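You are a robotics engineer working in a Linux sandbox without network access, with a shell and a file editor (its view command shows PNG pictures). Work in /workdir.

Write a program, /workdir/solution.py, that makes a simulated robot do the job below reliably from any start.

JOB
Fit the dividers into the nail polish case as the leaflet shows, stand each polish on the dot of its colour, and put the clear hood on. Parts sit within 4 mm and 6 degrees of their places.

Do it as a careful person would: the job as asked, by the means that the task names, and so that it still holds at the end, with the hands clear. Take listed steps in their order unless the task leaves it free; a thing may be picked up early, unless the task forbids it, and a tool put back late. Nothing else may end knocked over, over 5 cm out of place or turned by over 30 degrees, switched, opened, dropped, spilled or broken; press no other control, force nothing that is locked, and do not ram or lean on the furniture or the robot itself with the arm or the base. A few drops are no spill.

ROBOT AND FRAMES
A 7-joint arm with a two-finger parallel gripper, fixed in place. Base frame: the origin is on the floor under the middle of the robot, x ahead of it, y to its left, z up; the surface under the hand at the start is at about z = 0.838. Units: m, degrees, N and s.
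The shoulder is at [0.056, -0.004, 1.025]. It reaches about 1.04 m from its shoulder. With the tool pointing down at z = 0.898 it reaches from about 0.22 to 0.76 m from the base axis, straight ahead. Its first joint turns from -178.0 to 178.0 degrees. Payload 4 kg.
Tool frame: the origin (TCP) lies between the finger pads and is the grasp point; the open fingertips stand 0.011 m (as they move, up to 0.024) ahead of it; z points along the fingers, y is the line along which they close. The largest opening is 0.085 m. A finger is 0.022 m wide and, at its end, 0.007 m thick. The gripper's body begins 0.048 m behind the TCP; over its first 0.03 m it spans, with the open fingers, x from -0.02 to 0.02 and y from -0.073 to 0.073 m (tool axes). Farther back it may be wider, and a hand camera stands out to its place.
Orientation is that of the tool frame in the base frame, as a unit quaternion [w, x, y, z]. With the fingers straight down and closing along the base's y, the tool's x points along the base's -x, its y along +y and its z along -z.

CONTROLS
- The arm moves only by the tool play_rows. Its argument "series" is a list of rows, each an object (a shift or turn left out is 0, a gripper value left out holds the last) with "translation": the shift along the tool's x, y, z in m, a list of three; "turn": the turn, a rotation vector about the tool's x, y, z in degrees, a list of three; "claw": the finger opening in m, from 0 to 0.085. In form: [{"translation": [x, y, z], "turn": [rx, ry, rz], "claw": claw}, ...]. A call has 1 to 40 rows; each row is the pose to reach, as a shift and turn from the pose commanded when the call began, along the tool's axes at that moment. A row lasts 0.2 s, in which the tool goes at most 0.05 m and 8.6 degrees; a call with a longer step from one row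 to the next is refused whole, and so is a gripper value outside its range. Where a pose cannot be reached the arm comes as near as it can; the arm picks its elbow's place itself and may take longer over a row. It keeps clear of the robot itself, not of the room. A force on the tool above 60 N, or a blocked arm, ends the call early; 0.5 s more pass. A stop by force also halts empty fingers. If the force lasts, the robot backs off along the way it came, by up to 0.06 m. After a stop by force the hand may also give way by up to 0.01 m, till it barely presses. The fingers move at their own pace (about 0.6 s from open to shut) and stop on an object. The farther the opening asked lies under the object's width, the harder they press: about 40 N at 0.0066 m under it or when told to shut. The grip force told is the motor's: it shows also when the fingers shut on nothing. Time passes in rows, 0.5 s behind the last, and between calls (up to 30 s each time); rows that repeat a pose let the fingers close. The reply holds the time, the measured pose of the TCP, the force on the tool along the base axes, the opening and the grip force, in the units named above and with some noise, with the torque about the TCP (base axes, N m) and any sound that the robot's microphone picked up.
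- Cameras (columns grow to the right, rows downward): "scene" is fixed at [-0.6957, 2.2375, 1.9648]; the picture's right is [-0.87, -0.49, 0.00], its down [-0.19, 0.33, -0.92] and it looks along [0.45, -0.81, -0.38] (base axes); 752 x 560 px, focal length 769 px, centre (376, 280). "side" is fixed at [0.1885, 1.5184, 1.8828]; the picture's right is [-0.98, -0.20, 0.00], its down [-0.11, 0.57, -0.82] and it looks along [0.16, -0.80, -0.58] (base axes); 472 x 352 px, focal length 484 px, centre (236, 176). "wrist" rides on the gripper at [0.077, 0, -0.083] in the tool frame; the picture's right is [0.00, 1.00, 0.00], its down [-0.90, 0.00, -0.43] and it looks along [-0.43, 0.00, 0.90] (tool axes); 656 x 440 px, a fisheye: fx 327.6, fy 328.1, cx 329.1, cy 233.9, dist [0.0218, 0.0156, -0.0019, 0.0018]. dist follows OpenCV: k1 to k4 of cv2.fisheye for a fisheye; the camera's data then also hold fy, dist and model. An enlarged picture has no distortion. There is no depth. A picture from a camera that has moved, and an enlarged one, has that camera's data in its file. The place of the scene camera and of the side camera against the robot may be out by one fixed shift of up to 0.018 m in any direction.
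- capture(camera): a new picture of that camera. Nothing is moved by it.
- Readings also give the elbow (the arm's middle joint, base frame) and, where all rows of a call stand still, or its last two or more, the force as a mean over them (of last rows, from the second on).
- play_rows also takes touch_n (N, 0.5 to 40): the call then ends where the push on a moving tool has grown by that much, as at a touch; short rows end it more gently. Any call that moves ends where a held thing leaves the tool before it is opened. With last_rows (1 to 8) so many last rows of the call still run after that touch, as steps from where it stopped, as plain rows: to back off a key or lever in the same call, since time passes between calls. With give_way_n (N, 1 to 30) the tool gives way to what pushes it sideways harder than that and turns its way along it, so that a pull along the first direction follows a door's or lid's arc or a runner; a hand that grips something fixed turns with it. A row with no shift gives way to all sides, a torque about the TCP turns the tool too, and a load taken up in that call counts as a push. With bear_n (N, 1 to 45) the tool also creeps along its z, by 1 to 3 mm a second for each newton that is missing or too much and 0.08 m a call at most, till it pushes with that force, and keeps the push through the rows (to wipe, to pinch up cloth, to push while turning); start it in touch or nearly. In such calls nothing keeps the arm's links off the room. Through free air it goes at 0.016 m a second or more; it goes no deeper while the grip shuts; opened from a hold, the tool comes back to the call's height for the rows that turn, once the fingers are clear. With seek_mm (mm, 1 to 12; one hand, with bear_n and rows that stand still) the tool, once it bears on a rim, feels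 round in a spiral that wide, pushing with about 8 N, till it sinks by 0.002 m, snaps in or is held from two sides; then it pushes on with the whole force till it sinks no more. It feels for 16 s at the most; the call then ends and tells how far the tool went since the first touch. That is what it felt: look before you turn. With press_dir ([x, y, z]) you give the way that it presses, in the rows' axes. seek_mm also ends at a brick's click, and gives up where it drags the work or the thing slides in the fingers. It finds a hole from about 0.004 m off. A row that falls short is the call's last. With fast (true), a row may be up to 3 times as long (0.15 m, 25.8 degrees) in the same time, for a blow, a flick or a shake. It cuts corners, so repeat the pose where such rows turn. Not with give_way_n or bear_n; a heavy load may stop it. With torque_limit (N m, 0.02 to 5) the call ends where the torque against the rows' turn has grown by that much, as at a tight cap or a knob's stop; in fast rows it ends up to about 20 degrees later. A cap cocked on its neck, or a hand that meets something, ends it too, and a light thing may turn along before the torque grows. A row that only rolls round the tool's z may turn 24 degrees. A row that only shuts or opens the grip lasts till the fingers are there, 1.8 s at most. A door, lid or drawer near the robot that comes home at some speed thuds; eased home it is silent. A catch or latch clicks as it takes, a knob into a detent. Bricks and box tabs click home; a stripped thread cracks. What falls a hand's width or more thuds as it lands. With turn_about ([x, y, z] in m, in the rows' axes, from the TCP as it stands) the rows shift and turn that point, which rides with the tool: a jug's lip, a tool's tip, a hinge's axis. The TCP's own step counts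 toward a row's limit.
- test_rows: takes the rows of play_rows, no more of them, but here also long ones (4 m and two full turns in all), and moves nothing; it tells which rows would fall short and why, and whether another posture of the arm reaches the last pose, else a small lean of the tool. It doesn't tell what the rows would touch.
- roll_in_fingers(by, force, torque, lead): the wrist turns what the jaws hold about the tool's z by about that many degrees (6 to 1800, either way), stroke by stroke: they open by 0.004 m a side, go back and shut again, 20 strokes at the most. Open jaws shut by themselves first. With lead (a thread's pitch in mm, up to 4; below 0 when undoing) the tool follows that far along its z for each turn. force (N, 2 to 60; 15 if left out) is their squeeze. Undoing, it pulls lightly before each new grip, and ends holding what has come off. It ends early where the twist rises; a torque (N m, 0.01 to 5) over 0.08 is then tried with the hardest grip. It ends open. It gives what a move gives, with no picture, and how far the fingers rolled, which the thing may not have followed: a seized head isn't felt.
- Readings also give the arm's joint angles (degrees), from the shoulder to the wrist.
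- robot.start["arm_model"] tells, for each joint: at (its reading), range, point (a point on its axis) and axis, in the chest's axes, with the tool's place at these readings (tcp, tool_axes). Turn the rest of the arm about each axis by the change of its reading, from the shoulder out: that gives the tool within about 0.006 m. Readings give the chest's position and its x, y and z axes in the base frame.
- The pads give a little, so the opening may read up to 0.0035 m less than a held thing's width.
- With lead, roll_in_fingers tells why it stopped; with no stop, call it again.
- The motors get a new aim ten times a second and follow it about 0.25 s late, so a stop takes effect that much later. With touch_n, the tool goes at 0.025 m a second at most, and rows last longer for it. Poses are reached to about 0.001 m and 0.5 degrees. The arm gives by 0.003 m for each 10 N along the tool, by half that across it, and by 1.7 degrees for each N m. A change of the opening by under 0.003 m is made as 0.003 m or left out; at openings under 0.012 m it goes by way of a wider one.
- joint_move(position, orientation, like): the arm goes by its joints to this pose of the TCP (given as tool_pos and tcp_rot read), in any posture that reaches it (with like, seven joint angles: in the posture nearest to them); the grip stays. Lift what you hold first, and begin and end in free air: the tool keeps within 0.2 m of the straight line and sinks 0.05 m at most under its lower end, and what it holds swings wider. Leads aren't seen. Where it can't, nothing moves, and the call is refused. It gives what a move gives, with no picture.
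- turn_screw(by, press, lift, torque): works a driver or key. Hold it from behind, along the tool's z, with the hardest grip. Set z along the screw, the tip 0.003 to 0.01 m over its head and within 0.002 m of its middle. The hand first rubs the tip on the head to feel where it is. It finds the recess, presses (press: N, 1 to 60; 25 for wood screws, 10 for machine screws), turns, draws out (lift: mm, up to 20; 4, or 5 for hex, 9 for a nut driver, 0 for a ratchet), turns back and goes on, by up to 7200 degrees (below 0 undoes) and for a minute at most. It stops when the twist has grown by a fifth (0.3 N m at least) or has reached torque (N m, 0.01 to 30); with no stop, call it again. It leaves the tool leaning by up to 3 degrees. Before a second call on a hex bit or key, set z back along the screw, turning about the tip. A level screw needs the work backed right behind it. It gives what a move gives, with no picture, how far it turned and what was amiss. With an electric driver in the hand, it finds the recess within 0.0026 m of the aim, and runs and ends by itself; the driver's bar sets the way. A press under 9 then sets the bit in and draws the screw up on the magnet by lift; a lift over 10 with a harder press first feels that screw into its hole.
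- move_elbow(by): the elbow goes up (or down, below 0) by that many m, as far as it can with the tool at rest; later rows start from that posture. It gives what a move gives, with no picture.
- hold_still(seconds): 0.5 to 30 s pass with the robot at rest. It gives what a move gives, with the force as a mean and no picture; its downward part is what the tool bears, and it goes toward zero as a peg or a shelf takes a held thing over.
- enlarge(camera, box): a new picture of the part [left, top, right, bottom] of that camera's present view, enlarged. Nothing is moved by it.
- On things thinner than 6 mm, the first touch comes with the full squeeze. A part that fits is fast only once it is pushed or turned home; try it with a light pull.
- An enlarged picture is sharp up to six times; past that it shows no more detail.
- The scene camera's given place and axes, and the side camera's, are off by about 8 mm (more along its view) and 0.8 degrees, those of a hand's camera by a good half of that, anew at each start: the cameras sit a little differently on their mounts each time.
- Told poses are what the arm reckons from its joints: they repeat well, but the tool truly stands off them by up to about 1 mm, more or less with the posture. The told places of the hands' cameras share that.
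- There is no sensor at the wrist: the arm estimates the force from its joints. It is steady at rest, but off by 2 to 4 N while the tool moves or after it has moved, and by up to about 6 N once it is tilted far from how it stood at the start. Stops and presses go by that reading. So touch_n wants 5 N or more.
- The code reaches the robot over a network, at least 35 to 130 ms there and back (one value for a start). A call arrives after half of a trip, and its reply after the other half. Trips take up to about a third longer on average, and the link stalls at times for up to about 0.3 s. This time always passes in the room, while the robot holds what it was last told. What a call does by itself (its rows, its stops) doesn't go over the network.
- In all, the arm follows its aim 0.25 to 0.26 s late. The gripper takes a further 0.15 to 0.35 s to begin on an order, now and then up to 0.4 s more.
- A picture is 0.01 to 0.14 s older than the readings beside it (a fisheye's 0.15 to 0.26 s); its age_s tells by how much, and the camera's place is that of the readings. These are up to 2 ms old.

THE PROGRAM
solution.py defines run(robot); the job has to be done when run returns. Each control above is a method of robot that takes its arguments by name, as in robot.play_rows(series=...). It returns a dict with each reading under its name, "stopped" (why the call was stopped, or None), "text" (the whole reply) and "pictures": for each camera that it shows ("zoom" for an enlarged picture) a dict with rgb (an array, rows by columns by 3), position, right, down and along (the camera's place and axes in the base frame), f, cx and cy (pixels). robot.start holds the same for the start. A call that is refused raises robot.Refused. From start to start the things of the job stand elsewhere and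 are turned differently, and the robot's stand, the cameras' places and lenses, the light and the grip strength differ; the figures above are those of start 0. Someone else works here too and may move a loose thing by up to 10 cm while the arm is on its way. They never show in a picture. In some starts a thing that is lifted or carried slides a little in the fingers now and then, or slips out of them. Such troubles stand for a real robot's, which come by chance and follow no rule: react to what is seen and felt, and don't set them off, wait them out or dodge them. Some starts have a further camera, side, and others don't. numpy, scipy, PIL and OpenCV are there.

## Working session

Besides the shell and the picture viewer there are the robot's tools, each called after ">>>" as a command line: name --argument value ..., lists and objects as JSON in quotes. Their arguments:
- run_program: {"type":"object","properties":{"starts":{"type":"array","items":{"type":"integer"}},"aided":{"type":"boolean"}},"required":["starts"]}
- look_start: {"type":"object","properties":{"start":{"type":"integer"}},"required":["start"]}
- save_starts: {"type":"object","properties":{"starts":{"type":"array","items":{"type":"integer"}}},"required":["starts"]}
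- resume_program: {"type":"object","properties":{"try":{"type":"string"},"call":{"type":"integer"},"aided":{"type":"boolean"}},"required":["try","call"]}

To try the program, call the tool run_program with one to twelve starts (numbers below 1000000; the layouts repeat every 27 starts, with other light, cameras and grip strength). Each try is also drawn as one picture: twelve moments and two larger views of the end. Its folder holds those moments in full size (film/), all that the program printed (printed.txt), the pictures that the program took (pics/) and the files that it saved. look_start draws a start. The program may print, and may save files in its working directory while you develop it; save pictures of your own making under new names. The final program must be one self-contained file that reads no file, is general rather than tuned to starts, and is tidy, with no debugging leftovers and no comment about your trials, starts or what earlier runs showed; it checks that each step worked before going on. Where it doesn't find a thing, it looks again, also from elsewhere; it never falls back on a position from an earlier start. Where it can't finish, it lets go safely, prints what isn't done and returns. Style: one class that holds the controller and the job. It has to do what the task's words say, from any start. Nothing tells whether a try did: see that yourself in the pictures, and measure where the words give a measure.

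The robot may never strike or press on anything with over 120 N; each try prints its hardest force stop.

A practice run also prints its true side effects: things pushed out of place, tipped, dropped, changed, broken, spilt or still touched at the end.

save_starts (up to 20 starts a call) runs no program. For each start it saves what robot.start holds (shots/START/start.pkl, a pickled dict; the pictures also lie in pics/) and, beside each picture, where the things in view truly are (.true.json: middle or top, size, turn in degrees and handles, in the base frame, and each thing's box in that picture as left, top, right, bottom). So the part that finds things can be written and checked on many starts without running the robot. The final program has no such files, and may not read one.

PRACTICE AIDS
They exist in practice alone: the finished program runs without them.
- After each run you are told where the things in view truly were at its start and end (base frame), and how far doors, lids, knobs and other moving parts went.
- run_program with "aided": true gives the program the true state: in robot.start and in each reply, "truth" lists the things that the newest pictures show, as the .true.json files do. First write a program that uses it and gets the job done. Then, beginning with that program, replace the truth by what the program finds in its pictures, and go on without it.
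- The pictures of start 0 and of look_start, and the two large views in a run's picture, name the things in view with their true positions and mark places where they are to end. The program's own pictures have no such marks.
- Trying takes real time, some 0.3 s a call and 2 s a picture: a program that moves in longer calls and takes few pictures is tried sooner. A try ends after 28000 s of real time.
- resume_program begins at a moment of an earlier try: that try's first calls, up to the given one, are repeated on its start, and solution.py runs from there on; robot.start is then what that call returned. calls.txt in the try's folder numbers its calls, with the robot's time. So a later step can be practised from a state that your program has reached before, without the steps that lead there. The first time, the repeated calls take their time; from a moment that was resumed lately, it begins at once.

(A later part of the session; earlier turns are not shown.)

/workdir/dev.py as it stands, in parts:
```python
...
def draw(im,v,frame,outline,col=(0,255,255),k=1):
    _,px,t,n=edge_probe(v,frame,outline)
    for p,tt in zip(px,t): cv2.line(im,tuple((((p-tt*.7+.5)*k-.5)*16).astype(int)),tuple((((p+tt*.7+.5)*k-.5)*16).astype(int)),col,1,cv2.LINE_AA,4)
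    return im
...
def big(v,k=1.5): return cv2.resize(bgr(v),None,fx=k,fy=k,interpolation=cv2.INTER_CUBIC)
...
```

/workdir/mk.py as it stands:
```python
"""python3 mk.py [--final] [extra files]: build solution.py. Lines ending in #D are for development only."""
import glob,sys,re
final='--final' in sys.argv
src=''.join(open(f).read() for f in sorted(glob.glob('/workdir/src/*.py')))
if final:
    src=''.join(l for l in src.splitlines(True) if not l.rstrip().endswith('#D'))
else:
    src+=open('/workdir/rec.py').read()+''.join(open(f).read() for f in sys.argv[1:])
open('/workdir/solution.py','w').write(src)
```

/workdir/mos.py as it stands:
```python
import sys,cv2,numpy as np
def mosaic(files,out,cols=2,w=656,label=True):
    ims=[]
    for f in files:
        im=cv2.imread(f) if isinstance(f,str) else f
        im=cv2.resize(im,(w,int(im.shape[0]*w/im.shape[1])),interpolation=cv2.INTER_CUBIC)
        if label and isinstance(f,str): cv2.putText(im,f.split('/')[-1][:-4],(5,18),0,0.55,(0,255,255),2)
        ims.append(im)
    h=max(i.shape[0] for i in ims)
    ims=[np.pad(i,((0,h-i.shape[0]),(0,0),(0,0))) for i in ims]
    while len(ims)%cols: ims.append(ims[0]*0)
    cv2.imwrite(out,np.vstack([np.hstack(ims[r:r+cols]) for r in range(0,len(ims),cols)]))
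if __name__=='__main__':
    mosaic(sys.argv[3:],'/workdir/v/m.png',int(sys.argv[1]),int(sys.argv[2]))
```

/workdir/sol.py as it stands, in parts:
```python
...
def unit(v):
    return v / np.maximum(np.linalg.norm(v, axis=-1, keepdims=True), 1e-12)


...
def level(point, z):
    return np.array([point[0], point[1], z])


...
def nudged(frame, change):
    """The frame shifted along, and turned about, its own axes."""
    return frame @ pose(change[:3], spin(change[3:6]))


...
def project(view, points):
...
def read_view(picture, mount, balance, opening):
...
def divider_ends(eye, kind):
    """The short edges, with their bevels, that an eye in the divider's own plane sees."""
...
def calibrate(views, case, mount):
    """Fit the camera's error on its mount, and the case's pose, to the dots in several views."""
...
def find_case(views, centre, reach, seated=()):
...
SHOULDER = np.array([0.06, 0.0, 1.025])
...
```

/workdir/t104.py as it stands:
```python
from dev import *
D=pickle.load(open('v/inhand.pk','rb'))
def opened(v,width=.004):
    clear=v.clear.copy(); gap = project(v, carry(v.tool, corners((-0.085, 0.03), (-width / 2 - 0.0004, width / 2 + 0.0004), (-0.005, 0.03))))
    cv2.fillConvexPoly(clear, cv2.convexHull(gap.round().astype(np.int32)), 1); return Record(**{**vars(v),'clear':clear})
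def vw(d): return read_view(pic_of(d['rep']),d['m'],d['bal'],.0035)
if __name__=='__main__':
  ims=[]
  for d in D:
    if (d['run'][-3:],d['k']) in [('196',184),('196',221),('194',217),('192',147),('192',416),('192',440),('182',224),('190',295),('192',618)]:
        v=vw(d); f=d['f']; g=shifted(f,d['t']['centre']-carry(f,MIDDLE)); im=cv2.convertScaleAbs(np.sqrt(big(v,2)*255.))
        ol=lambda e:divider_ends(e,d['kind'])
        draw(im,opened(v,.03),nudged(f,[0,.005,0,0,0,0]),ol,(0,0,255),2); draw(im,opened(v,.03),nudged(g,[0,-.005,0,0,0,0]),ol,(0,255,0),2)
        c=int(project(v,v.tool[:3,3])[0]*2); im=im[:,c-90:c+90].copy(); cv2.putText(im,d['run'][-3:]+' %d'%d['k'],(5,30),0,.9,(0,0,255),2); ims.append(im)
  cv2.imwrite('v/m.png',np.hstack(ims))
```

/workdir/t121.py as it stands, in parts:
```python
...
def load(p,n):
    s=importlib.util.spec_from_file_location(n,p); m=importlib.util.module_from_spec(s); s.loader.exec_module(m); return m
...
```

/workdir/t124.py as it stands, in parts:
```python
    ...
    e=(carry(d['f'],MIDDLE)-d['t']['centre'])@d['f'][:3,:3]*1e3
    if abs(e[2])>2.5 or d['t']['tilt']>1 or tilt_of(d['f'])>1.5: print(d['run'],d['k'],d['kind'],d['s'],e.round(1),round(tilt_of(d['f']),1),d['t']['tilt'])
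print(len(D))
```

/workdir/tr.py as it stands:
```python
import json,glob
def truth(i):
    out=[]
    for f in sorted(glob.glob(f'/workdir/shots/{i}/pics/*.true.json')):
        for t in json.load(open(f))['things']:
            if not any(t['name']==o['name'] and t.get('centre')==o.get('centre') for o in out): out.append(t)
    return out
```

View /workdir/v/m.png

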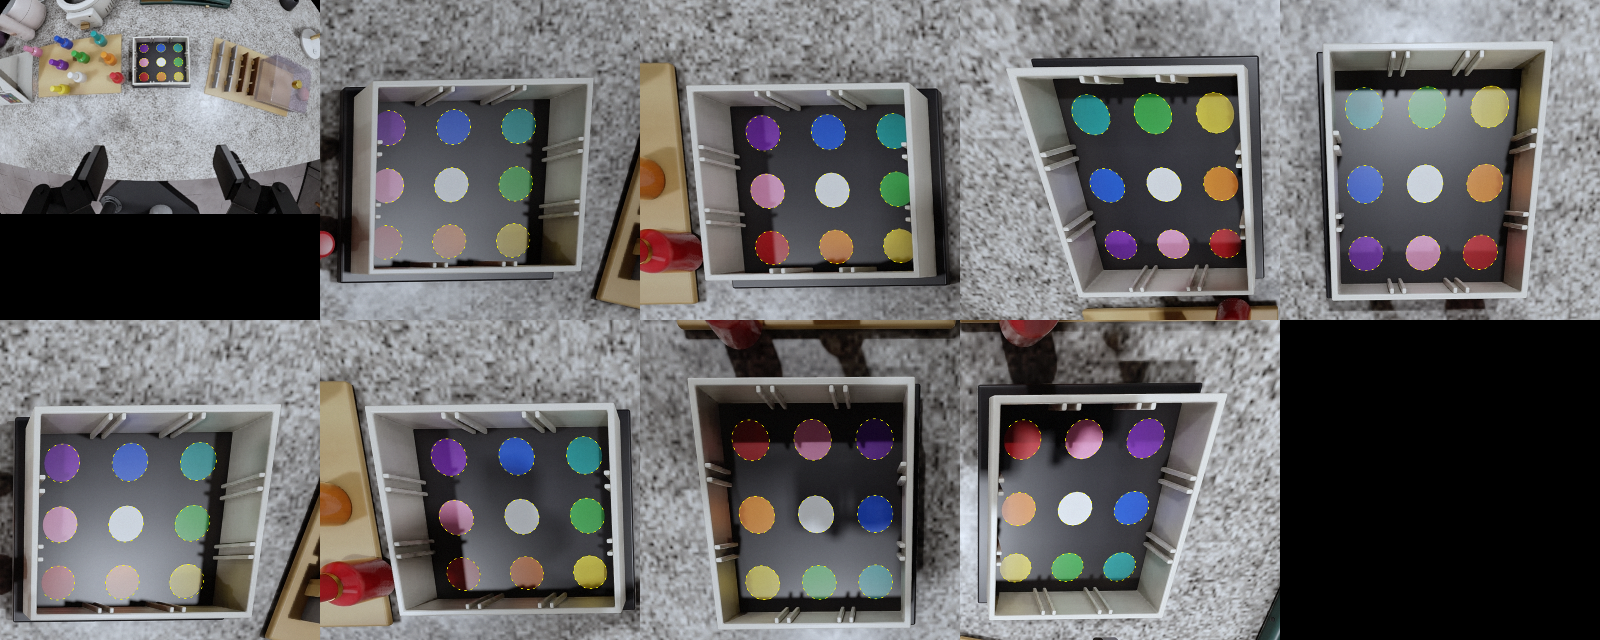

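```bash
cd /workdir && export OMP_NUM_THREADS=1 && cat > t135.py <<'E'
from dev import *
import sol
last=[]
LS=sol.least_squares
def ls(*a,**k):
    r=LS(*a,**k); last.append(np.median(abs(r.fun))); last.append(r.x); return r
sol.least_squares=ls
for run in sorted(os.path.basename(p) for p in glob.glob('runs/03[5-9]_*')):
    P={int(os.path.basename(p).split('_')[0]):p for p in glob.glob(f'/workdir/runs/{run}/pics/*_[zw]*.json')}
    def pic(n):
        d=json.load(open(P[n])); d['rgb']=cv2.imread(P[n][:-4]+'png')[:,:,::-1].copy(); return d
    for lo in (0,45)[:1+(run[-3:]=='226')]:
        Z=sorted(n for n in P if 'zoom' in P[n] and n>lo)
        if not Z: continue
        first=Z[0]; nxt=min(n for n in P if n>first and 'wrist' in P[n]); ov=pic(max(n for n in P if n<first))
        bal=1/np.median(ov['rgb'][ov['rgb'].min(-1)>90],0); v=read_view(ov,np.zeros(6),bal,.085)
        case=find_case([v],level(v.place,0)+.1*unit(level(v.place-SHOULDER,0)),.15)[0][1]
        V=[read_view(pic(n),np.zeros(6),bal,.085) for n in Z if n<nxt]; calibrate(V,case,np.zeros(6)); x=last[-1]
        print(run[-3:],len(V),round(last[-2],2),end='; ' if run[-3:]!='226' else ' %s %s\n'%((x[:3]*1e3).round(1),np.degrees(x[3:6]).round(2)),flush=True)
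E
python3 t135.py; grep -v "^$" runs/039_start231/printed.txt | head
```

```text
111 8 0.42; 182 8 0.67; 196 8 0.54; 197 8 0.36; 198 8 0.59; 199 8 0.46; 200 8 0.65; 201 8 0.43; 202 8 0.4; 203 8 0.47; 204 8 0.61; 205 8 0.48; 206 8 0.57; 207 8 0.58; 208 8 0.76; 209 8 0.57; 210 8 0.54; 211 8 0.59; 212 8 0.32; 213 8 0.27; 214 8 0.51; 215 8 0.38; 216 8 0.66; 217 8 0.51; 218 8 0.59; 219 8 0.62; 220 8 0.63; 221 8 0.47; 222 8 0.57; 223 8 0.41; 224 8 0.56; 225 8 0.62; 226 8 1.18 [ 0.  -6.9 -1.6] [-1.29  0.16  0.24]
226 8 0.54 [-1.  -3.2 -0.6] [-0.49  0.44  0.27]
227 8 0.46; 228 8 0.31; 229 8 0.3; 230 8 0.67; 231 8 0.73; 232 8 0.61; 233 8 0.45; Trouble: the arm fell short
The case is assembled.
```

```bash
cd /workdir && python3 mk.py --final && python3 lint.py; python3 mk.py && cp solution.py v/sol_040.py
```

```text
undefined set()
2120 lines; >120: 0 >130: 0 max 120
```

>>> run_program --starts '[229,231,234,235,236,237,238,239]' --aided true

```text
start 229: the program ran to its end; ended at 1043 s after 510 calls; force stops 0; side effects: none; picture: runs/040_start229/film.png
truly, at the start (base frame, m): nail polish case middle [0.492, -0.012, 0.861], turned 6.0 degrees; long grey divider middle [0.549, -0.139, 0.863], turned -5.0 degrees; short brown divider middle [0.542, -0.214, 0.863], turned -5.0 degrees; long grey divider middle [0.545, -0.177, 0.863], turned -5.0 degrees; short brown divider middle [0.539, -0.252, 0.863], turned -5.0 degrees; blue nail polish middle [0.542, 0.208, 0.882], turned 45.0 degrees; yellow nail polish middle [0.486, 0.362, 0.882], turned -21.0 degrees; pink nail polish middle [0.536, 0.116, 0.882], turned 80.0 degrees; teal nail polish middle [0.464, 0.146, 0.882], turned -36.0 degrees; red nail polish middle [0.602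, 0.239, 0.882], turned 29.0 degrees; white nail polish middle [0.575, 0.38, 0.882], turned -27.0 degrees; purple nail polish middle [0.54, 0.296, 0.882], turned -86.0 degrees; orange nail polish middle [0.612, 0.17, 0.882], turned -128.0 degrees; green nail polish middle [0.593, 0.33, 0.882], turned -86.0 degrees; clear hood middle [0.53, -0.352, 0.898], turned -95.0 degrees; divider board middle [0.537, -0.274, 0.848], turned -95.0 degrees
truly, at the end (base frame, m): nail polish case middle [0.492, -0.012, 0.861], turned 6.0 degrees; long grey divider middle [0.49, 0.008, 0.867], turned 6.0 degrees; short brown divider middle [0.515, -0.01, 0.867], turned 96.0 degrees; long grey divider middle [0.495, -0.032, 0.867], turned 6.0 degrees; short brown divider middle [0.47, -0.015, 0.867], turned -84.0 degrees; blue nail polish middle [0.488, 0.028, 0.886], turned 20.0 degrees; yellow nail polish middle [0.543, -0.047, 0.886], turned 180.0 degrees; pink nail polish middle [0.447, -0.018, 0.886], turned 11.0 degrees; teal nail polish middle [0.533, 0.033, 0.886], turned -41.0 degrees; red nail polish middle [0.45, -0.056, 0.886], turned -100.0 degrees; white nail polish middle [0.492, -0.014, 0.886], turned -7.0 degrees; purple nail polish middle [0.442, 0.023, 0.886], turned -110.0 degrees; orange nail polish middle [0.497, -0.053, 0.886], turned 118.0 degrees; green nail polish middle [0.539, -0.007, 0.886], turned -79.0 degrees; clear hood middle [0.493, -0.012, 0.902], turned 7.0 degrees; straightener jaw middle [0.75, -0.071, 0.886], turned to 8.0 degrees (shut 0.0, open 8.0)
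truly, parts that move: wax warmer dial turns from 0 (shut) to 180 (open) degrees: 0 at the start, 0 to 0 on the way, 0 at the end; steamer nozzle turns from 0 (shut) to 30 (open) degrees: -0 at the start, -0 to -0 on the way, -0 at the end; make-up mirror head turns from 0 (shut) to 25 (open) degrees: 0 at the start, 0 to 0 on the way, 0 at the end; straightener jaw turns from 0 (shut) to 8 (open) degrees: 8 at the start, 8 to 8 on the way, 8 at the end; facial steamer power button slides from 0 (shut) to 2 (open) mm: -0 at the start, -0 to -0 on the way, -0 at the end
Trouble: the brown 1 part slipped out of the fingers
Trouble: the brown 1 part slipped out of the fingers
The case is assembled.

start 231: the program ran to its end; ended at 745 s after 412 calls; force stops 0; side effects: none; picture: runs/040_start231/film.png
truly, at the start (base frame, m): nail polish case middle [0.55, 0.0, 0.861], turned -90.0 degrees; long grey divider middle [0.532, -0.15, 0.863], turned 1.0 degrees; short brown divider middle [0.533, -0.226, 0.863], turned 1.0 degrees; long grey divider middle [0.533, -0.188, 0.863], turned 1.0 degrees; short brown divider middle [0.534, -0.264, 0.863], turned 1.0 degrees; blue nail polish middle [0.404, 0.303, 0.852], turned -91.0 degrees; yellow nail polish middle [0.402, 0.153, 0.852], turned 90.0 degrees; pink nail polish middle [0.566, 0.128, 0.882], turned -110.0 degrees; teal nail polish middle [0.632, 0.138, 0.882], turned 51.0 degrees; red nail polish middle [0.568, 0.193, 0.882], turned -154.0 degrees; white nail polish middle [0.546, 0.272, 0.882], turned 72.0 degrees; purple nail polish middle [0.614, 0.378, 0.882], turned -167.0 degrees; orange nail polish middle [0.54, 0.368, 0.882], turned -92.0 degrees; green nail polish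 middle [0.626, 0.298, 0.882], turned 173.0 degrees; clear hood middle [0.536, -0.364, 0.898], turned -89.0 degrees; polish board middle [0.555, 0.255, 0.842], turned -90.0 degrees
truly, at the end (base frame, m): nail polish case middle [0.55, 0.0, 0.861], turned -90.0 degrees; long grey divider middle [0.57, 0.0, 0.867], turned -90.0 degrees; short brown divider middle [0.551, -0.023, 0.867], turned 0.0 degrees; long grey divider middle [0.531, 0.0, 0.867], turned -90.0 degrees; short brown divider middle [0.551, 0.023, 0.867], turned 0.0 degrees; blue nail polish middle [0.591, 0.002, 0.886], turned -48.0 degrees; yellow nail polish middle [0.511, -0.046, 0.886], turned -150.0 degrees; pink nail polish middle [0.55, 0.047, 0.886], turned -125.0 degrees; teal nail polish middle [0.591, -0.046, 0.886], turned -68.0 degrees; red nail polish middle [0.511, 0.046, 0.886], turned 175.0 degrees; white nail polish middle [0.55, 0.0, 0.886], turned 42.0 degrees; purple nail polish middle [0.59, 0.046, 0.886], turned -2.0 degrees; orange nail polish middle [0.511, 0.0, 0.886], turned -47.0 degrees; green nail polish middle [0.55, -0.045, 0.886], turned 82.0 degrees; clear hood middle [0.552, 0.0, 0.902], turned -90.0 degrees; straightener jaw middle [0.75, -0.071, 0.886], turned to 8.0 degrees (shut 0.0, open 8.0)
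truly, parts that move: wax warmer dial turns from 0 (shut) to 180 (open) degrees: 0 at the start, 0 to 0 on the way, 0 at the end; straightener jaw turns from 0 (shut) to 8 (open) degrees: 8 at the start, 8 to 8 on the way, 8 at the end; steamer nozzle turns from 0 (shut) to 30 (open) degrees: -0 at the start, -0 to -0 on the way, -0 at the end; make-up mirror head turns from 0 (shut) to 25 (open) degrees: 0 at the start, 0 to 0 on the way, 0 at the end; nail drawer slides from 0 (shut) to 360 (open) mm: 0 at the start, 0 to 0 on the way, 0 at the end
Trouble: the fingers missed the yellow part
The case is assembled.

start 234: the program ran to its end; ended at 671 s after 354 calls; force stops 0; side effects: none; picture: runs/040_start234/film.png
truly, at the start (base frame, m): nail polish case middle [0.542, -0.185, 0.861], turned -98.0 degrees; long grey divider middle [0.651, -0.337, 0.863], turned -2.0 degrees; short brown divider middle [0.648, -0.413, 0.863], turned -2.0 degrees; long grey divider middle [0.649, -0.375, 0.863], turned -2.0 degrees; short brown divider middle [0.646, -0.451, 0.863], turned -2.0 degrees; blue nail polish middle [0.466, 0.215, 0.852], turned -86.0 degrees; yellow nail polish middle [0.559, 0.042, 0.882], turned -86.0 degrees; pink nail polish middle [0.675, -0.025, 0.882], turned -131.0 degrees; teal nail polish middle [0.454, 0.096, 0.852], turned 91.0 degrees; red nail polish middle [0.682, 0.06, 0.882], turned 175.0 degrees; white nail polish middle [0.618, 0.062, 0.882], turned -106.0 degrees; purple nail polish middle [0.584, 0.119, 0.882], turned 172.0 degrees; orange nail polish middle [0.682, 0.11, 0.882], turned -2.0 degrees; green nail polish middle [0.645, 0.214, 0.882], turned 136.0 degrees; clear hood middle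 [0.643, -0.551, 0.898], turned -92.0 degrees; polish board middle [0.605, 0.105, 0.842], turned -90.0 degrees
truly, at the end (base frame, m): nail polish case middle [0.504, -0.136, 0.861], turned -101.0 degrees; long grey divider middle [0.524, -0.14, 0.867], turned -101.0 degrees; short brown divider middle [0.501, -0.158, 0.867], turned -11.0 degrees; long grey divider middle [0.485, -0.132, 0.867], turned -101.0 degrees; short brown divider middle [0.509, -0.114, 0.867], turned -11.0 degrees; blue nail polish middle [0.545, -0.143, 0.886], turned 40.0 degrees; yellow nail polish middle [0.457, -0.172, 0.886], turned -113.0 degrees; pink nail polish middle [0.514, -0.09, 0.886], turned -53.0 degrees; teal nail polish middle [0.535, -0.189, 0.886], turned -145.0 degrees; red nail polish middle [0.475, -0.083, 0.886], turned 13.0 degrees; white nail polish middle [0.504, -0.135, 0.886], turned -147.0 degrees; purple nail polish middle [0.553, -0.098, 0.886], turned 145.0 degrees; orange nail polish middle [0.466, -0.128, 0.886], turned -119.0 degrees; green nail polish middle [0.495, -0.181, 0.886], turned -146.0 degrees; clear hood middle [0.505, -0.135, 0.902], turned -101.0 degrees; polish board middle [0.605, 0.105, 0.842], turned -90.0 degrees
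truly, parts that move: straightener jaw turns from 0 (shut) to 8 (open) degrees: 8 at the start, 8 to 8 on the way, 8 at the end; steamer nozzle turns from 0 (shut) to 30 (open) degrees: -0 at the start, -0 to -0 on the way, -0 at the end; make-up mirror head turns from 0 (shut) to 25 (open) degrees: 0 at the start, 0 to 0 on the way, 0 at the end; nail drawer slides from 0 (shut) to 360 (open) mm: 0 at the start, 0 to 0 on the way, 0 at the end; wax warmer dial turns from 0 (shut) to 180 (open) degrees: 0 at the start, 0 to 0 on the way, 0 at the end; facial steamer power button slides from 0 (shut) to 2 (open) mm: -0 at the start, -0 to -0 on the way, -0 at the end
The case is assembled.

start 235: the program ran to its end; ended at 670 s after 364 calls; force stops 0; side effects: none; picture: runs/040_start235/film.png
truly, at the start (base frame, m): nail polish case middle [0.442, 0.384, 0.861], turned -49.0 degrees; long grey divider middle [0.547, 0.292, 0.863], turned 43.0 degrees; short brown divider middle [0.599, 0.237, 0.863], turned 43.0 degrees; long grey divider middle [0.573, 0.265, 0.863], turned 43.0 degrees; short brown divider middle [0.625, 0.209, 0.863], turned 43.0 degrees; blue nail polish middle [0.306, 0.646, 0.882], turned 108.0 degrees; yellow nail polish middle [0.423, 0.542, 0.882], turned -16.0 degrees; pink nail polish middle [0.278, 0.579, 0.882], turned -133.0 degrees; teal nail polish middle [0.136, 0.609, 0.882], turned 140.0 degrees; red nail polish middle [0.196, 0.645, 0.882], turned -115.0 degrees; white nail polish middle [0.152, 0.492, 0.852], turned 138.0 degrees; purple nail polish middle [0.346, 0.534, 0.882], turned -143.0 degrees; orange nail polish middle [0.271, 0.378, 0.852], turned -49.0 degrees; green nail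 polish middle [0.276, 0.496, 0.882], turned 26.0 degrees; clear hood middle [0.694, 0.137, 0.898], turned -47.0 degrees; polish board middle [0.28, 0.571, 0.842], turned -44.0 degrees
truly, at the end (base frame, m): nail polish case middle [0.442, 0.384, 0.861], turned -49.0 degrees; long grey divider middle [0.457, 0.397, 0.867], turned 132.0 degrees; short brown divider middle [0.457, 0.367, 0.867], turned 41.0 degrees; long grey divider middle [0.427, 0.371, 0.867], turned 132.0 degrees; short brown divider middle [0.427, 0.401, 0.867], turned 41.0 degrees; blue nail polish middle [0.471, 0.411, 0.886], turned 44.0 degrees; yellow nail polish middle [0.442, 0.323, 0.886], turned 71.0 degrees; pink nail polish middle [0.411, 0.419, 0.886], turned -166.0 degrees; teal nail polish middle [0.501, 0.377, 0.886], turned 166.0 degrees; red nail polish middle [0.383, 0.393, 0.886], turned -28.0 degrees; white nail polish middle [0.443, 0.386, 0.886], turned -147.0 degrees; purple nail polish middle [0.442, 0.445, 0.886], turned -175.0 degrees; orange nail polish middle [0.412, 0.357, 0.886], turned 158.0 degrees; green nail polish middle [0.471, 0.35, 0.886], turned 7.0 degrees; clear hood middle [0.442, 0.385, 0.902], turned -49.0 degrees; straightener jaw middle [0.651, 0.48, 0.886], turned to 8.0 degrees (shut 0.0, open 8.0)
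truly, parts that move: wax warmer dial turns from 0 (shut) to 180 (open) degrees: 0 at the start, 0 to 0 on the way, 0 at the end; straightener jaw turns from 0 (shut) to 8 (open) degrees: 8 at the start, 8 to 8 on the way, 8 at the end; steamer nozzle turns from 0 (shut) to 30 (open) degrees: -0 at the start, -0 to -0 on the way, -0 at the end; make-up mirror head turns from 0 (shut) to 25 (open) degrees: 0 at the start, 0 to 0 on the way, 0 at the end; nail drawer slides from 0 (shut) to 360 (open) mm: 0 at the start, 0 to 0 on the way, 0 at the end
The case is assembled.

start 236: the program ran to its end; ended at 645 s after 348 calls; force stops 0; side effects: none; picture: runs/040_start236/film.png
truly, at the start (base frame, m): nail polish case middle [0.443, 0.382, 0.861], turned -41.0 degrees; long grey divider middle [0.556, 0.269, 0.863], turned 49.0 degrees; short brown divider middle [0.614, 0.219, 0.863], turned 49.0 degrees; long grey divider middle [0.585, 0.244, 0.863], turned 49.0 degrees; short brown divider middle [0.642, 0.194, 0.863], turned 49.0 degrees; blue nail polish middle [0.14, 0.611, 0.882], turned -43.0 degrees; yellow nail polish middle [0.25, 0.59, 0.882], turned 81.0 degrees; pink nail polish middle [0.408, 0.544, 0.882], turned 143.0 degrees; teal nail polish middle [0.272, 0.489, 0.882], turned -43.0 degrees; red nail polish middle [0.323, 0.632, 0.882], turned 99.0 degrees; white nail polish middle [0.175, 0.575, 0.882], turned 120.0 degrees; purple nail polish middle [0.347, 0.574, 0.882], turned 125.0 degrees; orange nail polish middle [0.32, 0.44, 0.882], turned 108.0 degrees; green nail polish middle [0.315, 0.528, 0.882], turned 121.0 degrees; clear hood middle [0.718, 0.129, 0.898], turned -41.0 degrees
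truly, at the end (base frame, m): nail polish case middle [0.443, 0.382, 0.861], turned -41.0 degrees; long grey divider middle [0.457, 0.397, 0.867], turned -41.0 degrees; short brown divider middle [0.461, 0.367, 0.867], turned 49.0 degrees; long grey divider middle [0.43, 0.367, 0.867], turned -41.0 degrees; short brown divider middle [0.426, 0.397, 0.867], turned 49.0 degrees; blue nail polish middle [0.47, 0.412, 0.886], turned -39.0 degrees; yellow nail polish middle [0.45, 0.322, 0.886], turned 39.0 degrees; pink nail polish middle [0.408, 0.412, 0.886], turned 56.0 degrees; teal nail polish middle [0.504, 0.382, 0.886], turned -85.0 degrees; red nail polish middle [0.382, 0.382, 0.886], turned -47.0 degrees; white nail polish middle [0.444, 0.382, 0.886], turned 93.0 degrees; purple nail polish middle [0.435, 0.443, 0.886], turned 39.0 degrees; orange nail polish middle [0.418, 0.352, 0.886], turned 96.0 degrees; green nail polish middle [0.477, 0.351, 0.886], turned 94.0 degrees; clear hood middle [0.445, 0.383, 0.902], turned -41.0 degrees; straightener jaw middle [0.651, 0.48, 0.886], turned to 8.0 degrees (shut 0.0, open 8.0)
truly, parts that move: wax warmer dial turns from 0 (shut) to 180 (open) degrees: 0 at the start, 0 to 0 on the way, 0 at the end; straightener jaw turns from 0 (shut) to 8 (open) degrees: 8 at the start, 8 to 8 on the way, 8 at the end; steamer nozzle turns from 0 (shut) to 30 (open) degrees: -0 at the start, -0 to -0 on the way, -0 at the end; make-up mirror head turns from 0 (shut) to 25 (open) degrees: 0 at the start, 0 to 0 on the way, 0 at the end
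The case is assembled.

start 237: the program ran to its end; ended at 684 s after 359 calls; force stops 0; side effects: none; picture: runs/040_start237/film.png
truly, at the start (base frame, m): nail polish case middle [0.401, 0.385, 0.861], turned -36.0 degrees; long grey divider middle [0.518, 0.299, 0.863], turned 48.0 degrees; short brown divider middle [0.575, 0.248, 0.863], turned 48.0 degrees; long grey divider middle [0.547, 0.274, 0.863], turned 48.0 degrees; short brown divider middle [0.603, 0.223, 0.863], turned 48.0 degrees; blue nail polish middle [0.121, 0.652, 0.882], turned -45.0 degrees; yellow nail polish middle [0.367, 0.605, 0.882], turned -33.0 degrees; pink nail polish middle [0.23, 0.552, 0.882], turned 56.0 degrees; teal nail polish middle [0.248, 0.411, 0.852], turned 130.0 degrees; red nail polish middle [0.228, 0.667, 0.882], turned 114.0 degrees; white nail polish middle [0.255, 0.606, 0.882], turned 1.0 degrees; purple nail polish middle [0.333, 0.555, 0.882], turned -113.0 degrees; orange nail polish middle [0.295, 0.645, 0.882], turned 60.0 degrees; green nail polish middle [0.195, 0.618, 0.882], turned -130.0 degrees; clear hood middle [0.677, 0.156, 0.898], turned -42.0 degrees
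truly, at the end (base frame, m): nail polish case middle [0.401, 0.385, 0.861], turned -36.0 degrees; long grey divider middle [0.412, 0.401, 0.867], turned -36.0 degrees; short brown divider middle [0.42, 0.372, 0.867], turned 54.0 degrees; long grey divider middle [0.389, 0.369, 0.867], turned -36.0 degrees; short brown divider middle [0.382, 0.398, 0.867], turned 54.0 degrees; blue nail polish middle [0.423, 0.417, 0.886], turned 84.0 degrees; yellow nail polish middle [0.415, 0.327, 0.886], turned 82.0 degrees; pink nail polish middle [0.363, 0.413, 0.886], turned 35.0 degrees; teal nail polish middle [0.461, 0.39, 0.886], turned 70.0 degrees; red nail polish middle [0.34, 0.38, 0.886], turned 93.0 degrees; white nail polish middle [0.4, 0.386, 0.886], turned -21.0 degrees; purple nail polish middle [0.387, 0.446, 0.886], turned -165.0 degrees; orange nail polish middle [0.377, 0.353, 0.886], turned 39.0 degrees; green nail polish middle [0.437, 0.359, 0.886], turned -166.0 degrees; clear hood middle [0.401, 0.385, 0.902], turned -36.0 degrees; straightener jaw middle [0.616, 0.516, 0.886], turned to 8.0 degrees (shut 0.0, open 8.0)
truly, parts that move: wax warmer dial turns from 0 (shut) to 180 (open) degrees: 0 at the start, 0 to 0 on the way, 0 at the end; straightener jaw turns from 0 (shut) to 8 (open) degrees: 8 at the start, 8 to 8 on the way, 8 at the end; steamer nozzle turns from 0 (shut) to 30 (open) degrees: -0 at the start, -0 to -0 on the way, -0 at the end; make-up mirror head turns from 0 (shut) to 25 (open) degrees: 0 at the start, 0 to 0 on the way, 0 at the end; nail drawer slides from 0 (shut) to 360 (open) mm: 0 at the start, 0 to 0 on the way, 0 at the end
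The case is assembled.

start 238: the program ran to its end; ended at 654 s after 344 calls; force stops 0; side effects: none; picture: runs/040_start238/film.png
truly, at the start (base frame, m): nail polish case middle [0.55, -0.15, 0.861], turned -90.0 degrees; long grey divider middle [0.533, -0.285, 0.863], turned 3.0 degrees; short brown divider middle [0.537, -0.361, 0.863], turned 3.0 degrees; long grey divider middle [0.535, -0.323, 0.863], turned 3.0 degrees; short brown divider middle [0.54, -0.399, 0.863], turned 3.0 degrees; blue nail polish middle [0.47, 0.101, 0.882], turned 129.0 degrees; yellow nail polish middle [0.461, 0.234, 0.882], turned -151.0 degrees; pink nail polish middle [0.542, 0.068, 0.882], turned -151.0 degrees; teal nail polish middle [0.473, 0.039, 0.882], turned -87.0 degrees; red nail polish middle [0.607, 0.016, 0.882], turned -110.0 degrees; white nail polish middle [0.516, 0.17, 0.882], turned -46.0 degrees; purple nail polish middle [0.596, 0.144, 0.882], turned 153.0 degrees; orange nail polish middle [0.551, -0.033, 0.882], turned 107.0 degrees; green nail polish middle [0.607, 0.209, 0.882], turned -166.0 degrees; clear hood middle [0.545, -0.499, 0.898], turned -87.0 degrees; steamer nozzle middle [0.646, 0.3, 1.003], turned to -0.0 degrees (shut 0.0, open 30.0)
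truly, at the end (base frame, m): nail polish case middle [0.55, -0.15, 0.861], turned -90.0 degrees; long grey divider middle [0.57, -0.151, 0.867], turned -90.0 degrees; short brown divider middle [0.551, -0.173, 0.867], turned 0.0 degrees; long grey divider middle [0.53, -0.15, 0.867], turned -90.0 degrees; short brown divider middle [0.551, -0.127, 0.867], turned 0.0 degrees; blue nail polish middle [0.59, -0.151, 0.886], turned 69.0 degrees; yellow nail polish middle [0.512, -0.196, 0.886], turned -76.0 degrees; pink nail polish middle [0.55, -0.103, 0.886], turned -167.0 degrees; teal nail polish middle [0.59, -0.196, 0.886], turned -132.0 degrees; red nail polish middle [0.51, -0.104, 0.886], turned -20.0 degrees; white nail polish middle [0.551, -0.149, 0.886], turned -91.0 degrees; purple nail polish middle [0.589, -0.105, 0.886], turned 18.0 degrees; orange nail polish middle [0.51, -0.15, 0.886], turned 77.0 degrees; green nail polish middle [0.551, -0.196, 0.886], turned -61.0 degrees; clear hood middle [0.551, -0.15, 0.902], turned -90.0 degrees; straightener jaw middle [0.75, -0.221, 0.886], turned to 8.0 degrees (shut 0.0, open 8.0)
truly, parts that move: steamer nozzle turns from 0 (shut) to 30 (open) degrees: -0 at the start, -0 to -0 on the way, -0 at the end; wax warmer dial turns from 0 (shut) to 180 (open) degrees: 0 at the start, 0 to 0 on the way, 0 at the end; straightener jaw turns from 0 (shut) to 8 (open) degrees: 8 at the start, 8 to 8 on the way, 8 at the end; make-up mirror head turns from 0 (shut) to 25 (open) degrees: 0 at the start, 0 to 0 on the way, 0 at the end
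The case is assembled.

start 239: the program ran to its end; ended at 629 s after 346 calls; force stops 0; side effects: none; picture: runs/040_start239/film.png
truly, at the start (base frame, m): nail polish case middle [0.516, 0.36, 0.861], turned -41.0 degrees; long grey divider middle [0.627, 0.253, 0.863], turned 44.0 degrees; short brown divider middle [0.679, 0.198, 0.863], turned 44.0 degrees; long grey divider middle [0.653, 0.226, 0.863], turned 44.0 degrees; short brown divider middle [0.705, 0.171, 0.863], turned 44.0 degrees; blue nail polish middle [0.373, 0.49, 0.882], turned 135.0 degrees; yellow nail polish middle [0.297, 0.528, 0.882], turned 166.0 degrees; pink nail polish middle [0.352, 0.656, 0.882], turned 114.0 degrees; teal nail polish middle [0.488, 0.512, 0.882], turned 111.0 degrees; red nail polish middle [0.382, 0.419, 0.882], turned 46.0 degrees; white nail polish middle [0.267, 0.675, 0.882], turned 71.0 degrees; purple nail polish middle [0.444, 0.467, 0.882], turned -56.0 degrees; orange nail polish middle [0.367, 0.573, 0.882], turned -160.0 degrees; green nail polish middle [0.461, 0.562, 0.882], turned 96.0 degrees; clear hood middle [0.774, 0.098, 0.898], turned -46.0 degrees
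truly, at the end (base frame, m): nail polish case middle [0.516, 0.36, 0.861], turned -41.0 degrees; long grey divider middle [0.528, 0.376, 0.867], turned -41.0 degrees; short brown divider middle [0.533, 0.345, 0.867], turned 49.0 degrees; long grey divider middle [0.502, 0.346, 0.867], turned -41.0 degrees; short brown divider middle [0.499, 0.376, 0.867], turned 49.0 degrees; blue nail polish middle [0.541, 0.39, 0.886], turned 95.0 degrees; yellow nail polish middle [0.523, 0.301, 0.886], turned 137.0 degrees; pink nail polish middle [0.481, 0.391, 0.886], turned 58.0 degrees; teal nail polish middle [0.576, 0.361, 0.886], turned 55.0 degrees; red nail polish middle [0.456, 0.36, 0.886], turned 36.0 degrees; white nail polish middle [0.516, 0.359, 0.886], turned 76.0 degrees; purple nail polish middle [0.507, 0.42, 0.886], turned -98.0 degrees; orange nail polish middle [0.488, 0.33, 0.886], turned -171.0 degrees; green nail polish middle [0.55, 0.33, 0.886], turned 71.0 degrees; clear hood middle [0.516, 0.361, 0.902], turned -41.0 degrees; straightener jaw middle [0.722, 0.48, 0.886], turned to 8.0 degrees (shut 0.0, open 8.0)
truly, parts that move: wax warmer dial turns from 0 (shut) to 180 (open) degrees: 0 at the start, 0 to 0 on the way, 0 at the end; straightener jaw turns from 0 (shut) to 8 (open) degrees: 8 at the start, 8 to 8 on the way, 8 at the end; steamer nozzle turns from 0 (shut) to 30 (open) degrees: -0 at the start, -0 to -0 on the way, -0 at the end; make-up mirror head turns from 0 (shut) to 25 (open) degrees: 0 at the start, 0 to 0 on the way, 0 at the end
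The case is assembled.
```

```bash
cd /workdir && export OMP_NUM_THREADS=1; python3 fin.py 040 2>&1 | tail -12; for s in 229 231 234 235 236 237 238 239; do echo == $s; grep -E "lowered|TROUBLE|BUMP|LOST" runs/040_start$s/log.txt | awk '/lowered/{ if ($3>0.004||$3<-0.004) print; next} {print}' | cut -c1-150; done; grep -E "in hand (grey|brown)" runs/040_start*/log.txt | cut -c10-100
```

```text
040 no truth
== 229
[110] LOST brown 1 [ 539.8 -109.7  964.4] yaw -41.1 tilt [-0.1  0.1] stopped in row 8: the held thing left the tool; the commanded pose is now the mea
[110] TROUBLE the brown 1 part slipped out of the fingers 
[191] LOST brown 1 [509.1 -27.3 968.2] yaw -70.0 tilt [-0.1 -0.1] stopped in row 33: the held thing left the tool; the commanded pose is now the measu
[191] TROUBLE the brown 1 part slipped out of the fingers 
== 231
[192] lowered 0.0048
[276] TROUBLE the fingers missed the yellow part 
== 234
== 235
== 236
== 237
[158] lowered 0.0307
== 238
== 239
start229/log.txt:[69] in hand grey 1 0.9169 d[-0.5  0.3  0.7] r[0.  0.2 0.2] [473.6   4.5 9
start229/log.txt:[90] in hand grey 2 0.8558 d[-0.1  0.4  0.6] r[0.  0.1 0.2] [479.2 -35.  9
start229/log.txt:[172] in hand brown 1 0.9341 d[-0.6  0.3  0.6] r[-0.   0.1  0.1] [ 483.9 -
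start229/log.txt:[252] in hand brown 1 0.8259 d[-0.6  0.3  0.6] r[-0.  -0.1  0. ] [ 482.5 -
start229/log.txt:[271] in hand brown 1 0.5295 d[-0.2  0.1  3.4] r[-0.  -0.4 -0. ] [512.4   
start229/log.txt:[308] in hand brown 2 0.8001 d[-0.3  0.4  0.5] r[0.  2.5 0.1] [466.7  -0.9
start231/log.txt:[68] in hand grey 1 0.8341 d[-0.2  0.5  0.3] r[ 0.  -0.2  0.1] [569.2  14.
start231/log.txt:[89] in hand grey 2 0.8346 d[-0.3  0.4  0.5] r[ 0.  -0.1  0.2] [530.1  15.
start231/log.txt:[110] in hand brown 1 0.831 d[-0.2  0.2  0.8] r[0.  0.1 0. ] [533.1 -24.9 
start231/log.txt:[147] in hand brown 2 0.7832 d[-0.2  0.4  0.5] r[0.  0.4 0.1] [534.5  21.7
start234/log.txt:[66] in hand grey 1 0.8035 d[-0.6 -0.  -0.1] r[-0.   0.1  0. ] [ 565.5 -17
start234/log.txt:[74] in hand grey 1 0.9084 d[-0.2  0.1 -0.2] r[ 0.  -0.1 -0. ] [ 528.6 -12
start234/log.txt:[95] in hand grey 2 0.9085 d[ 0.6  0.2 -0.1] r[0.  0.1 0.1] [ 489.7 -117. 
start234/log.txt:[116] in hand brown 1 0.8876 d[ 0.3 -0.1  0.6] r[ 0.  -0.5 -0. ] [ 487.1 -
start234/log.txt:[153] in hand brown 2 0.8495 d[-0.1 -0.  -1.2] r[ 0.   1.5 -0. ] [ 495.8 -
start235/log.txt:[69] in hand grey 1 0.8609 d[ 0.   0.2 -1.1] r[ 0.  -0.1 -0. ] [468.3 387.
start235/log.txt:[90] in hand grey 2 0.8901 d[-0.1  0.1 -0.3] r[ 0.  -0.2  0.1] [438.1 360.
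start235/log.txt:[111] in hand brown 1 0.8718 d[ 0.2 -0.2  0.1] r[-0.  0. -0.] [446.1 358.6
start235/log.txt:[148] in hand brown 2 0.8763 d[ 0.3 -0.1  0.4] r[-0. -0. -0.] [414.7 392.5
start236/log.txt:[72] in hand grey 1 0.8135 d[-0.1  0.2  0.6] r[ 0.  -0.4  0.1] [444.  407.
start236/log.txt:[93] in hand grey 2 0.791 d[-0.1  0.1  0.6] r[ 0.  -0.   0.1] [418.6 377.6
start236/log.txt:[114] in hand brown 1 0.8338 d[-0.3  0.2  0.7] r[-0.   0.4  0.1] [449.8 35
start236/log.txt:[151] in hand brown 2 0.8322 d[-0.1  0.1  0.9] r[-0.   0.4  0.1] [415.1 38
start237/log.txt:[75] in hand grey 1 0.8821 d[0.1 0.3 0.9] r[ 0.  -0.   0.1] [398.7 411.  9
start237/log.txt:[96] in hand grey 2 0.833 d[0.2 0.2 1. ] r[ 0.  -0.1  0.1] [374.7 376.9 92
start237/log.txt:[117] in hand brown 1 0.8853 d[-0.1  0.2  1.1] r[0.  0.4 0. ] [409.5 358.2
start237/log.txt:[154] in hand brown 2 0.8854 d[-0.   0.4  1.5] r[0. 0. 0.] [372.8 385.4 92
start237/log.txt:[161] in hand brown 2 0.8872 d[-0.3 -0.1 -0.5] r[ 0.   0.4 -0. ] [373.  38
start238/log.txt:[68] in hand grey 1 0.8759 d[-0.8 -0.1  1.5] r[ 0.  -0.  -0.1] [ 569.4 -13
start238/log.txt:[89] in hand grey 2 0.8726 d[-0.6 -0.1  1.1] r[-0.  0. -0.] [ 529.4 -132.7
start238/log.txt:[110] in hand brown 1 0.835 d[-0.3 -0.2  2. ] r[ 0. -0. -0.] [ 532.5 -173.
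start238/log.txt:[147] in hand brown 2 0.8668 d[-0.4 -0.1  1. ] r[ 0.   0.5 -0.1] [ 533.9 -
start239/log.txt:[69] in hand grey 1 0.846 d[ 0.1 -0.4  0.2] r[-0.  -0.  -0.2] [516.6 386.9
start239/log.txt:[90] in hand grey 2 0.854 d[-0.4 -0.3  0.1] r[-0.  -0.2 -0.1] [490.2 357.3
start239/log.txt:[111] in hand brown 1 0.8346 d[ 0.3 -0.3  0.5] r[-0.  -0.  -0.2] [521.6 33
start239/log.txt:[148] in hand brown 2 0.7451 d[ 0.3 -0.3  0.9] r[-0.  0. -0.] [487.4 364.6
```

```bash
cd /workdir && export OMP_NUM_THREADS=1 && cat fin.py | head -8; python3 fin.py $(ls runs | grep ^040_) ; grep -nE "^\[(26[5-9]|27[0-9])\]" runs/040_start231/log.txt | cut -c1-220; grep -E "yellow" runs/040_start231/log.txt | cut -c1-200
```

```text
"""python3 fin.py runs...: true final errors (aided recordings)"""
from dev import *
def final(run):
    R=records(run); last={}
    for _,_,rep in R:
        cnt={}
        for t in rep.get('truth',[]): cnt.setdefault(t['name'],[]).append(t)
        for k,v in cnt.items():
040_start229 worst 2.0 calls 511 t 1043 []
040_start231 worst 2.2 calls 413 t 745 ['blue [-2.  1.  0.] a0']
040_start234 worst 1.8 calls 355 t 670 []
040_start235 worst 2.2 calls 365 t 670 ['white [-0.9  2.1  0. ] a0']
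040_start236 worst 2.2 calls 349 t 645 ['hood [0.9 2.1 0. ] a0']
040_start237 worst 1.6 calls 360 t 684 []
040_start238 worst 2.0 calls 345 t 654 []
040_start239 worst 2.0 calls 347 t 628 []
340:[265]    play 24 [550.9  44.3 914.5] err [-0.1 -0.   7.2] 0.3 F [-0.7, -1.4, 2.1] w 0.0164 22.0 q [ 25  34  32  88 -19  64  11] stopped in row 23: the force on the tool changed by as much as was asked; the commanded 
341:[265] lowered 0.0002
342:[266]    play 3 [550.8  44.3 921.7] err [0. 0. 0.] 0.0 F [-0.5, -1.5, 1.8] w 0.0304 0.1 q [ 25  34  32  88 -19  64  11]  
343:[267]    play 5 [550.8  44.3 951.7] err [-0.1 -0.2  0.1] 0.1 F [-1.4, -0.6, -1.1] w 0.0304 0.0 q [ 25  32  32  86 -17  68  10]  
344:[268]    play 4 [ 550.8   44.2 1011.7] err [-0.3  0.2 -0.2] 0.2 F [0.3, -1.3, -1.5] w 0.0304 0.1 q [ 25  28  32  79 -15  77   8]  
345:[269] case again 0.9143 d[-0.5  0.3 -0. ] r[-0.  -0.  -0.2] [551.   -1.2 850. ] yaw -90.1 tilt [0. 0.]
346:[270] again pink 0.684 0.5315 d[-0.4 -1.   0. ] r[ 0.  0. -0.] [550.2  45.2 850. ] yaw -90.1 tilt [0. 0.]
347:[270] SEAT pink 1.043
348:[270] PLAN yellow seat m20.1 e1.55 w16 lean 22>70 q7 -80>-11 [0.   0.   0.09]
349:[270]   route 1.0 10
350:[271]    play 11 [373.8 155.5 961.1] err [-0.3 -0.4  0.1] 0.3 F [0.7, -1.8, -0.1] w 0.0564 0.0 q [ 83   6  43 124  23  44 -54]  
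351:[272] again yellow 0.7057 0.7486 d[-1.4  0.  -0.7] r[-0.   0.1 -0. ] [439.3 150.8 852.7] yaw 89.8 tilt [ -0.2 -57.3]
352:[273]    play 3 [374.5 154.2 943.1] err [-0.2  0.2 -0.6] 0.2 F [0.1, -1.1, -0.9] w 0.0304 0.0 q [ 82   9  42 125  22  40 -54]  
353:[274]    play 15 [374.5 154.2 871.1] err [ 0.  -0.2  0.1] 0.2 F [-0.7, -1.0, -0.3] w 0.0304 0.1 q [ 76  20  40 132  19  23 -54]  
354:[275]    play 3 [374.5 154.2 871.1] err [ 0.  -0.2  0.1] 0.1 F [-0.7, -0.8, -0.3] w 0.0088 0.1 q [ 76  20  40 132  19  23 -54]  
355:[276]    play 3 [374.5 154.1 871.2] err [ 0.  -0.1  0. ] 0.1 F [-0.7, -0.9, -0.4] w 0.03 0.0 q [ 76  20  40 132  19  23 -54]  
356:[276] TROUBLE the fingers missed the yellow part 
357:[278]    play 9 [374.5 154.2 961.1] err [ 0.2  0.2 -0. ] 0.3 F [0.1, -1.9, -2.1] w 0.03 0.0 q [ 81   7  41 123  23  45 -54]  
358:[278]   route 1.0 13
359:[279]    play 14 [ 393.6  385.6 1165.7] err [ 0.8 -0.2 -0.4] 0.3 F [0.8, -0.3, 0.3] w 0.0853 0.0 q [73 13 32 75 -9 74  7]  
[59] candidate yellow 0.6395 [438.7 152.2 852.7] yaw 89.9 tilt [ -0.1 -57.3]
[270] PLAN yellow seat m20.1 e1.55 w16 lean 22>70 q7 -80>-11 [0.   0.   0.09]
[272] again yellow 0.7057 0.7486 d[-1.4  0.  -0.7] r[-0.   0.1 -0. ] [439.3 150.8 852.7] yaw 89.8 tilt [ -0.2 -57.3]
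[276] TROUBLE the fingers missed the yellow part 
[317] candidate yellow 0.5838 [432.2 203.  852.5] yaw 7.8 tilt [-56.8  -7.8]
[317] PLAN yellow seat m19.9 e2.02 w16 lean 22>70 q7 -128>-11 [0.   0.   0.09]
[319] again yellow 0.6745 0.695 d[-0.6  0.  -0.3] r[-0.   0.2 -0. ] [431.7 202.7 852.7] yaw 7.6 tilt [-56.8  -7.6]
[326] in hand yellow 0.6721 d[-0.7  0.2 -0.1] r[-0.   0.4  0. ] [509.5 -47.6 940.5] yaw -135.4 tilt [-0.3  0.7]
[335] again yellow 0.7183 0.3763 d[ 1.  -2.2 -0. ] r[ 0. -0. -0.] [507.8 -48.4 850. ] yaw -90.2 tilt [ 0. -0.]
[335] SEAT yellow 3.4702
[335] PLAN yellow seat m24.6 e2.38 w16 lean 0>0 q7 6>5 [0.   0.   0.09]
[337] again yellow 0.6493 0.5024 d[-0.8  2.  -0. ] r[-0.  0. -0.] [509.8 -47.5 850. ] yaw -90.2 tilt [ 0. -0.]
[344] in hand yellow 0.7835 d[0.1 0.1 0.7] r[-0.   0.2 -0. ] [510.1 -47.8 939.4] yaw -0.1 tilt [-0.1  0.1]
[353] again yellow 0.661 0.5005 d[ 0.1  0.6 -0. ] r[-0.  0. -0.] [511.4 -47.6 850. ] yaw -90.1 tilt [ 0. -0.]
[353] SEAT yellow 0.6466
[394] again yellow 0.654 0.5549 d[0.2 1.1 0. ] r[-0. -0.  0.] [511.2 -47.6 850. ] yaw -90.3 tilt [ 0. -0.]
[394] SEAT yellow 1.0865
```

```bash
cd /workdir && export OMP_NUM_THREADS=1 && sed -e "s/037_/040_/; s/inhand2/inhand5/; s/abs(e\[2\])>2.5/abs(e[0])>1.2 or abs(e[2])>2/; s/>1.5:/>1.0:/" t114.py > t124.py && python3 t124.py; cat > t136.py <<'E'
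from t128 import *
ims=[]
for d in pickle.load(open('v/inhand5.pk','rb')):
    key='%s:%d'%(d['run'][-3:],d['k'])
    if key in sys.argv:
        v=vw(d); f=d['f']; im=cv2.convertScaleAbs(np.sqrt(big(v,1.5)*255.)); ol=lambda e:divider_ends(e,d['kind'])
        draw(im,opened(v,.03),nudged(f,[0,.005,0,0,0,0]),ol,(0,255,0),1.5)
        c=int(project(v,v.tool[:3,3])[0]*1.5); im=im[:,c-65:c+65].copy(); cv2.putText(im,key,(2,20),0,.7,(0,0,255),2); ims.append(im)
cv2.imwrite('v/m.png',np.hstack(ims))
E
python3 t136.py 229:271 229:308 234:153 237:154
```

```text
040_start229 308 brown 0.8001 [ 0.2 -0.4  1.6] 2.4 0
040_start231 68 grey 0.8341 [ 2.2 -0.7 -0.2] 0.4 0
040_start231 89 grey 0.8346 [ 2.   0.1 -0.8] 0.1 0
040_start234 153 brown 0.8495 [ 1.5 -0.4  0.7] 1.6 0
040_start235 69 grey 0.8609 [ 1.4 -0.2  0.2] 0.1 0
040_start235 90 grey 0.8901 [ 1.7 -0.2  0.9] 0.5 0
040_start235 111 brown 0.8718 [ 1.9  0.4 -0.3] 0.3 0
040_start235 148 brown 0.8763 [ 1.6  0.7 -0.1] 0.3 0
34
```

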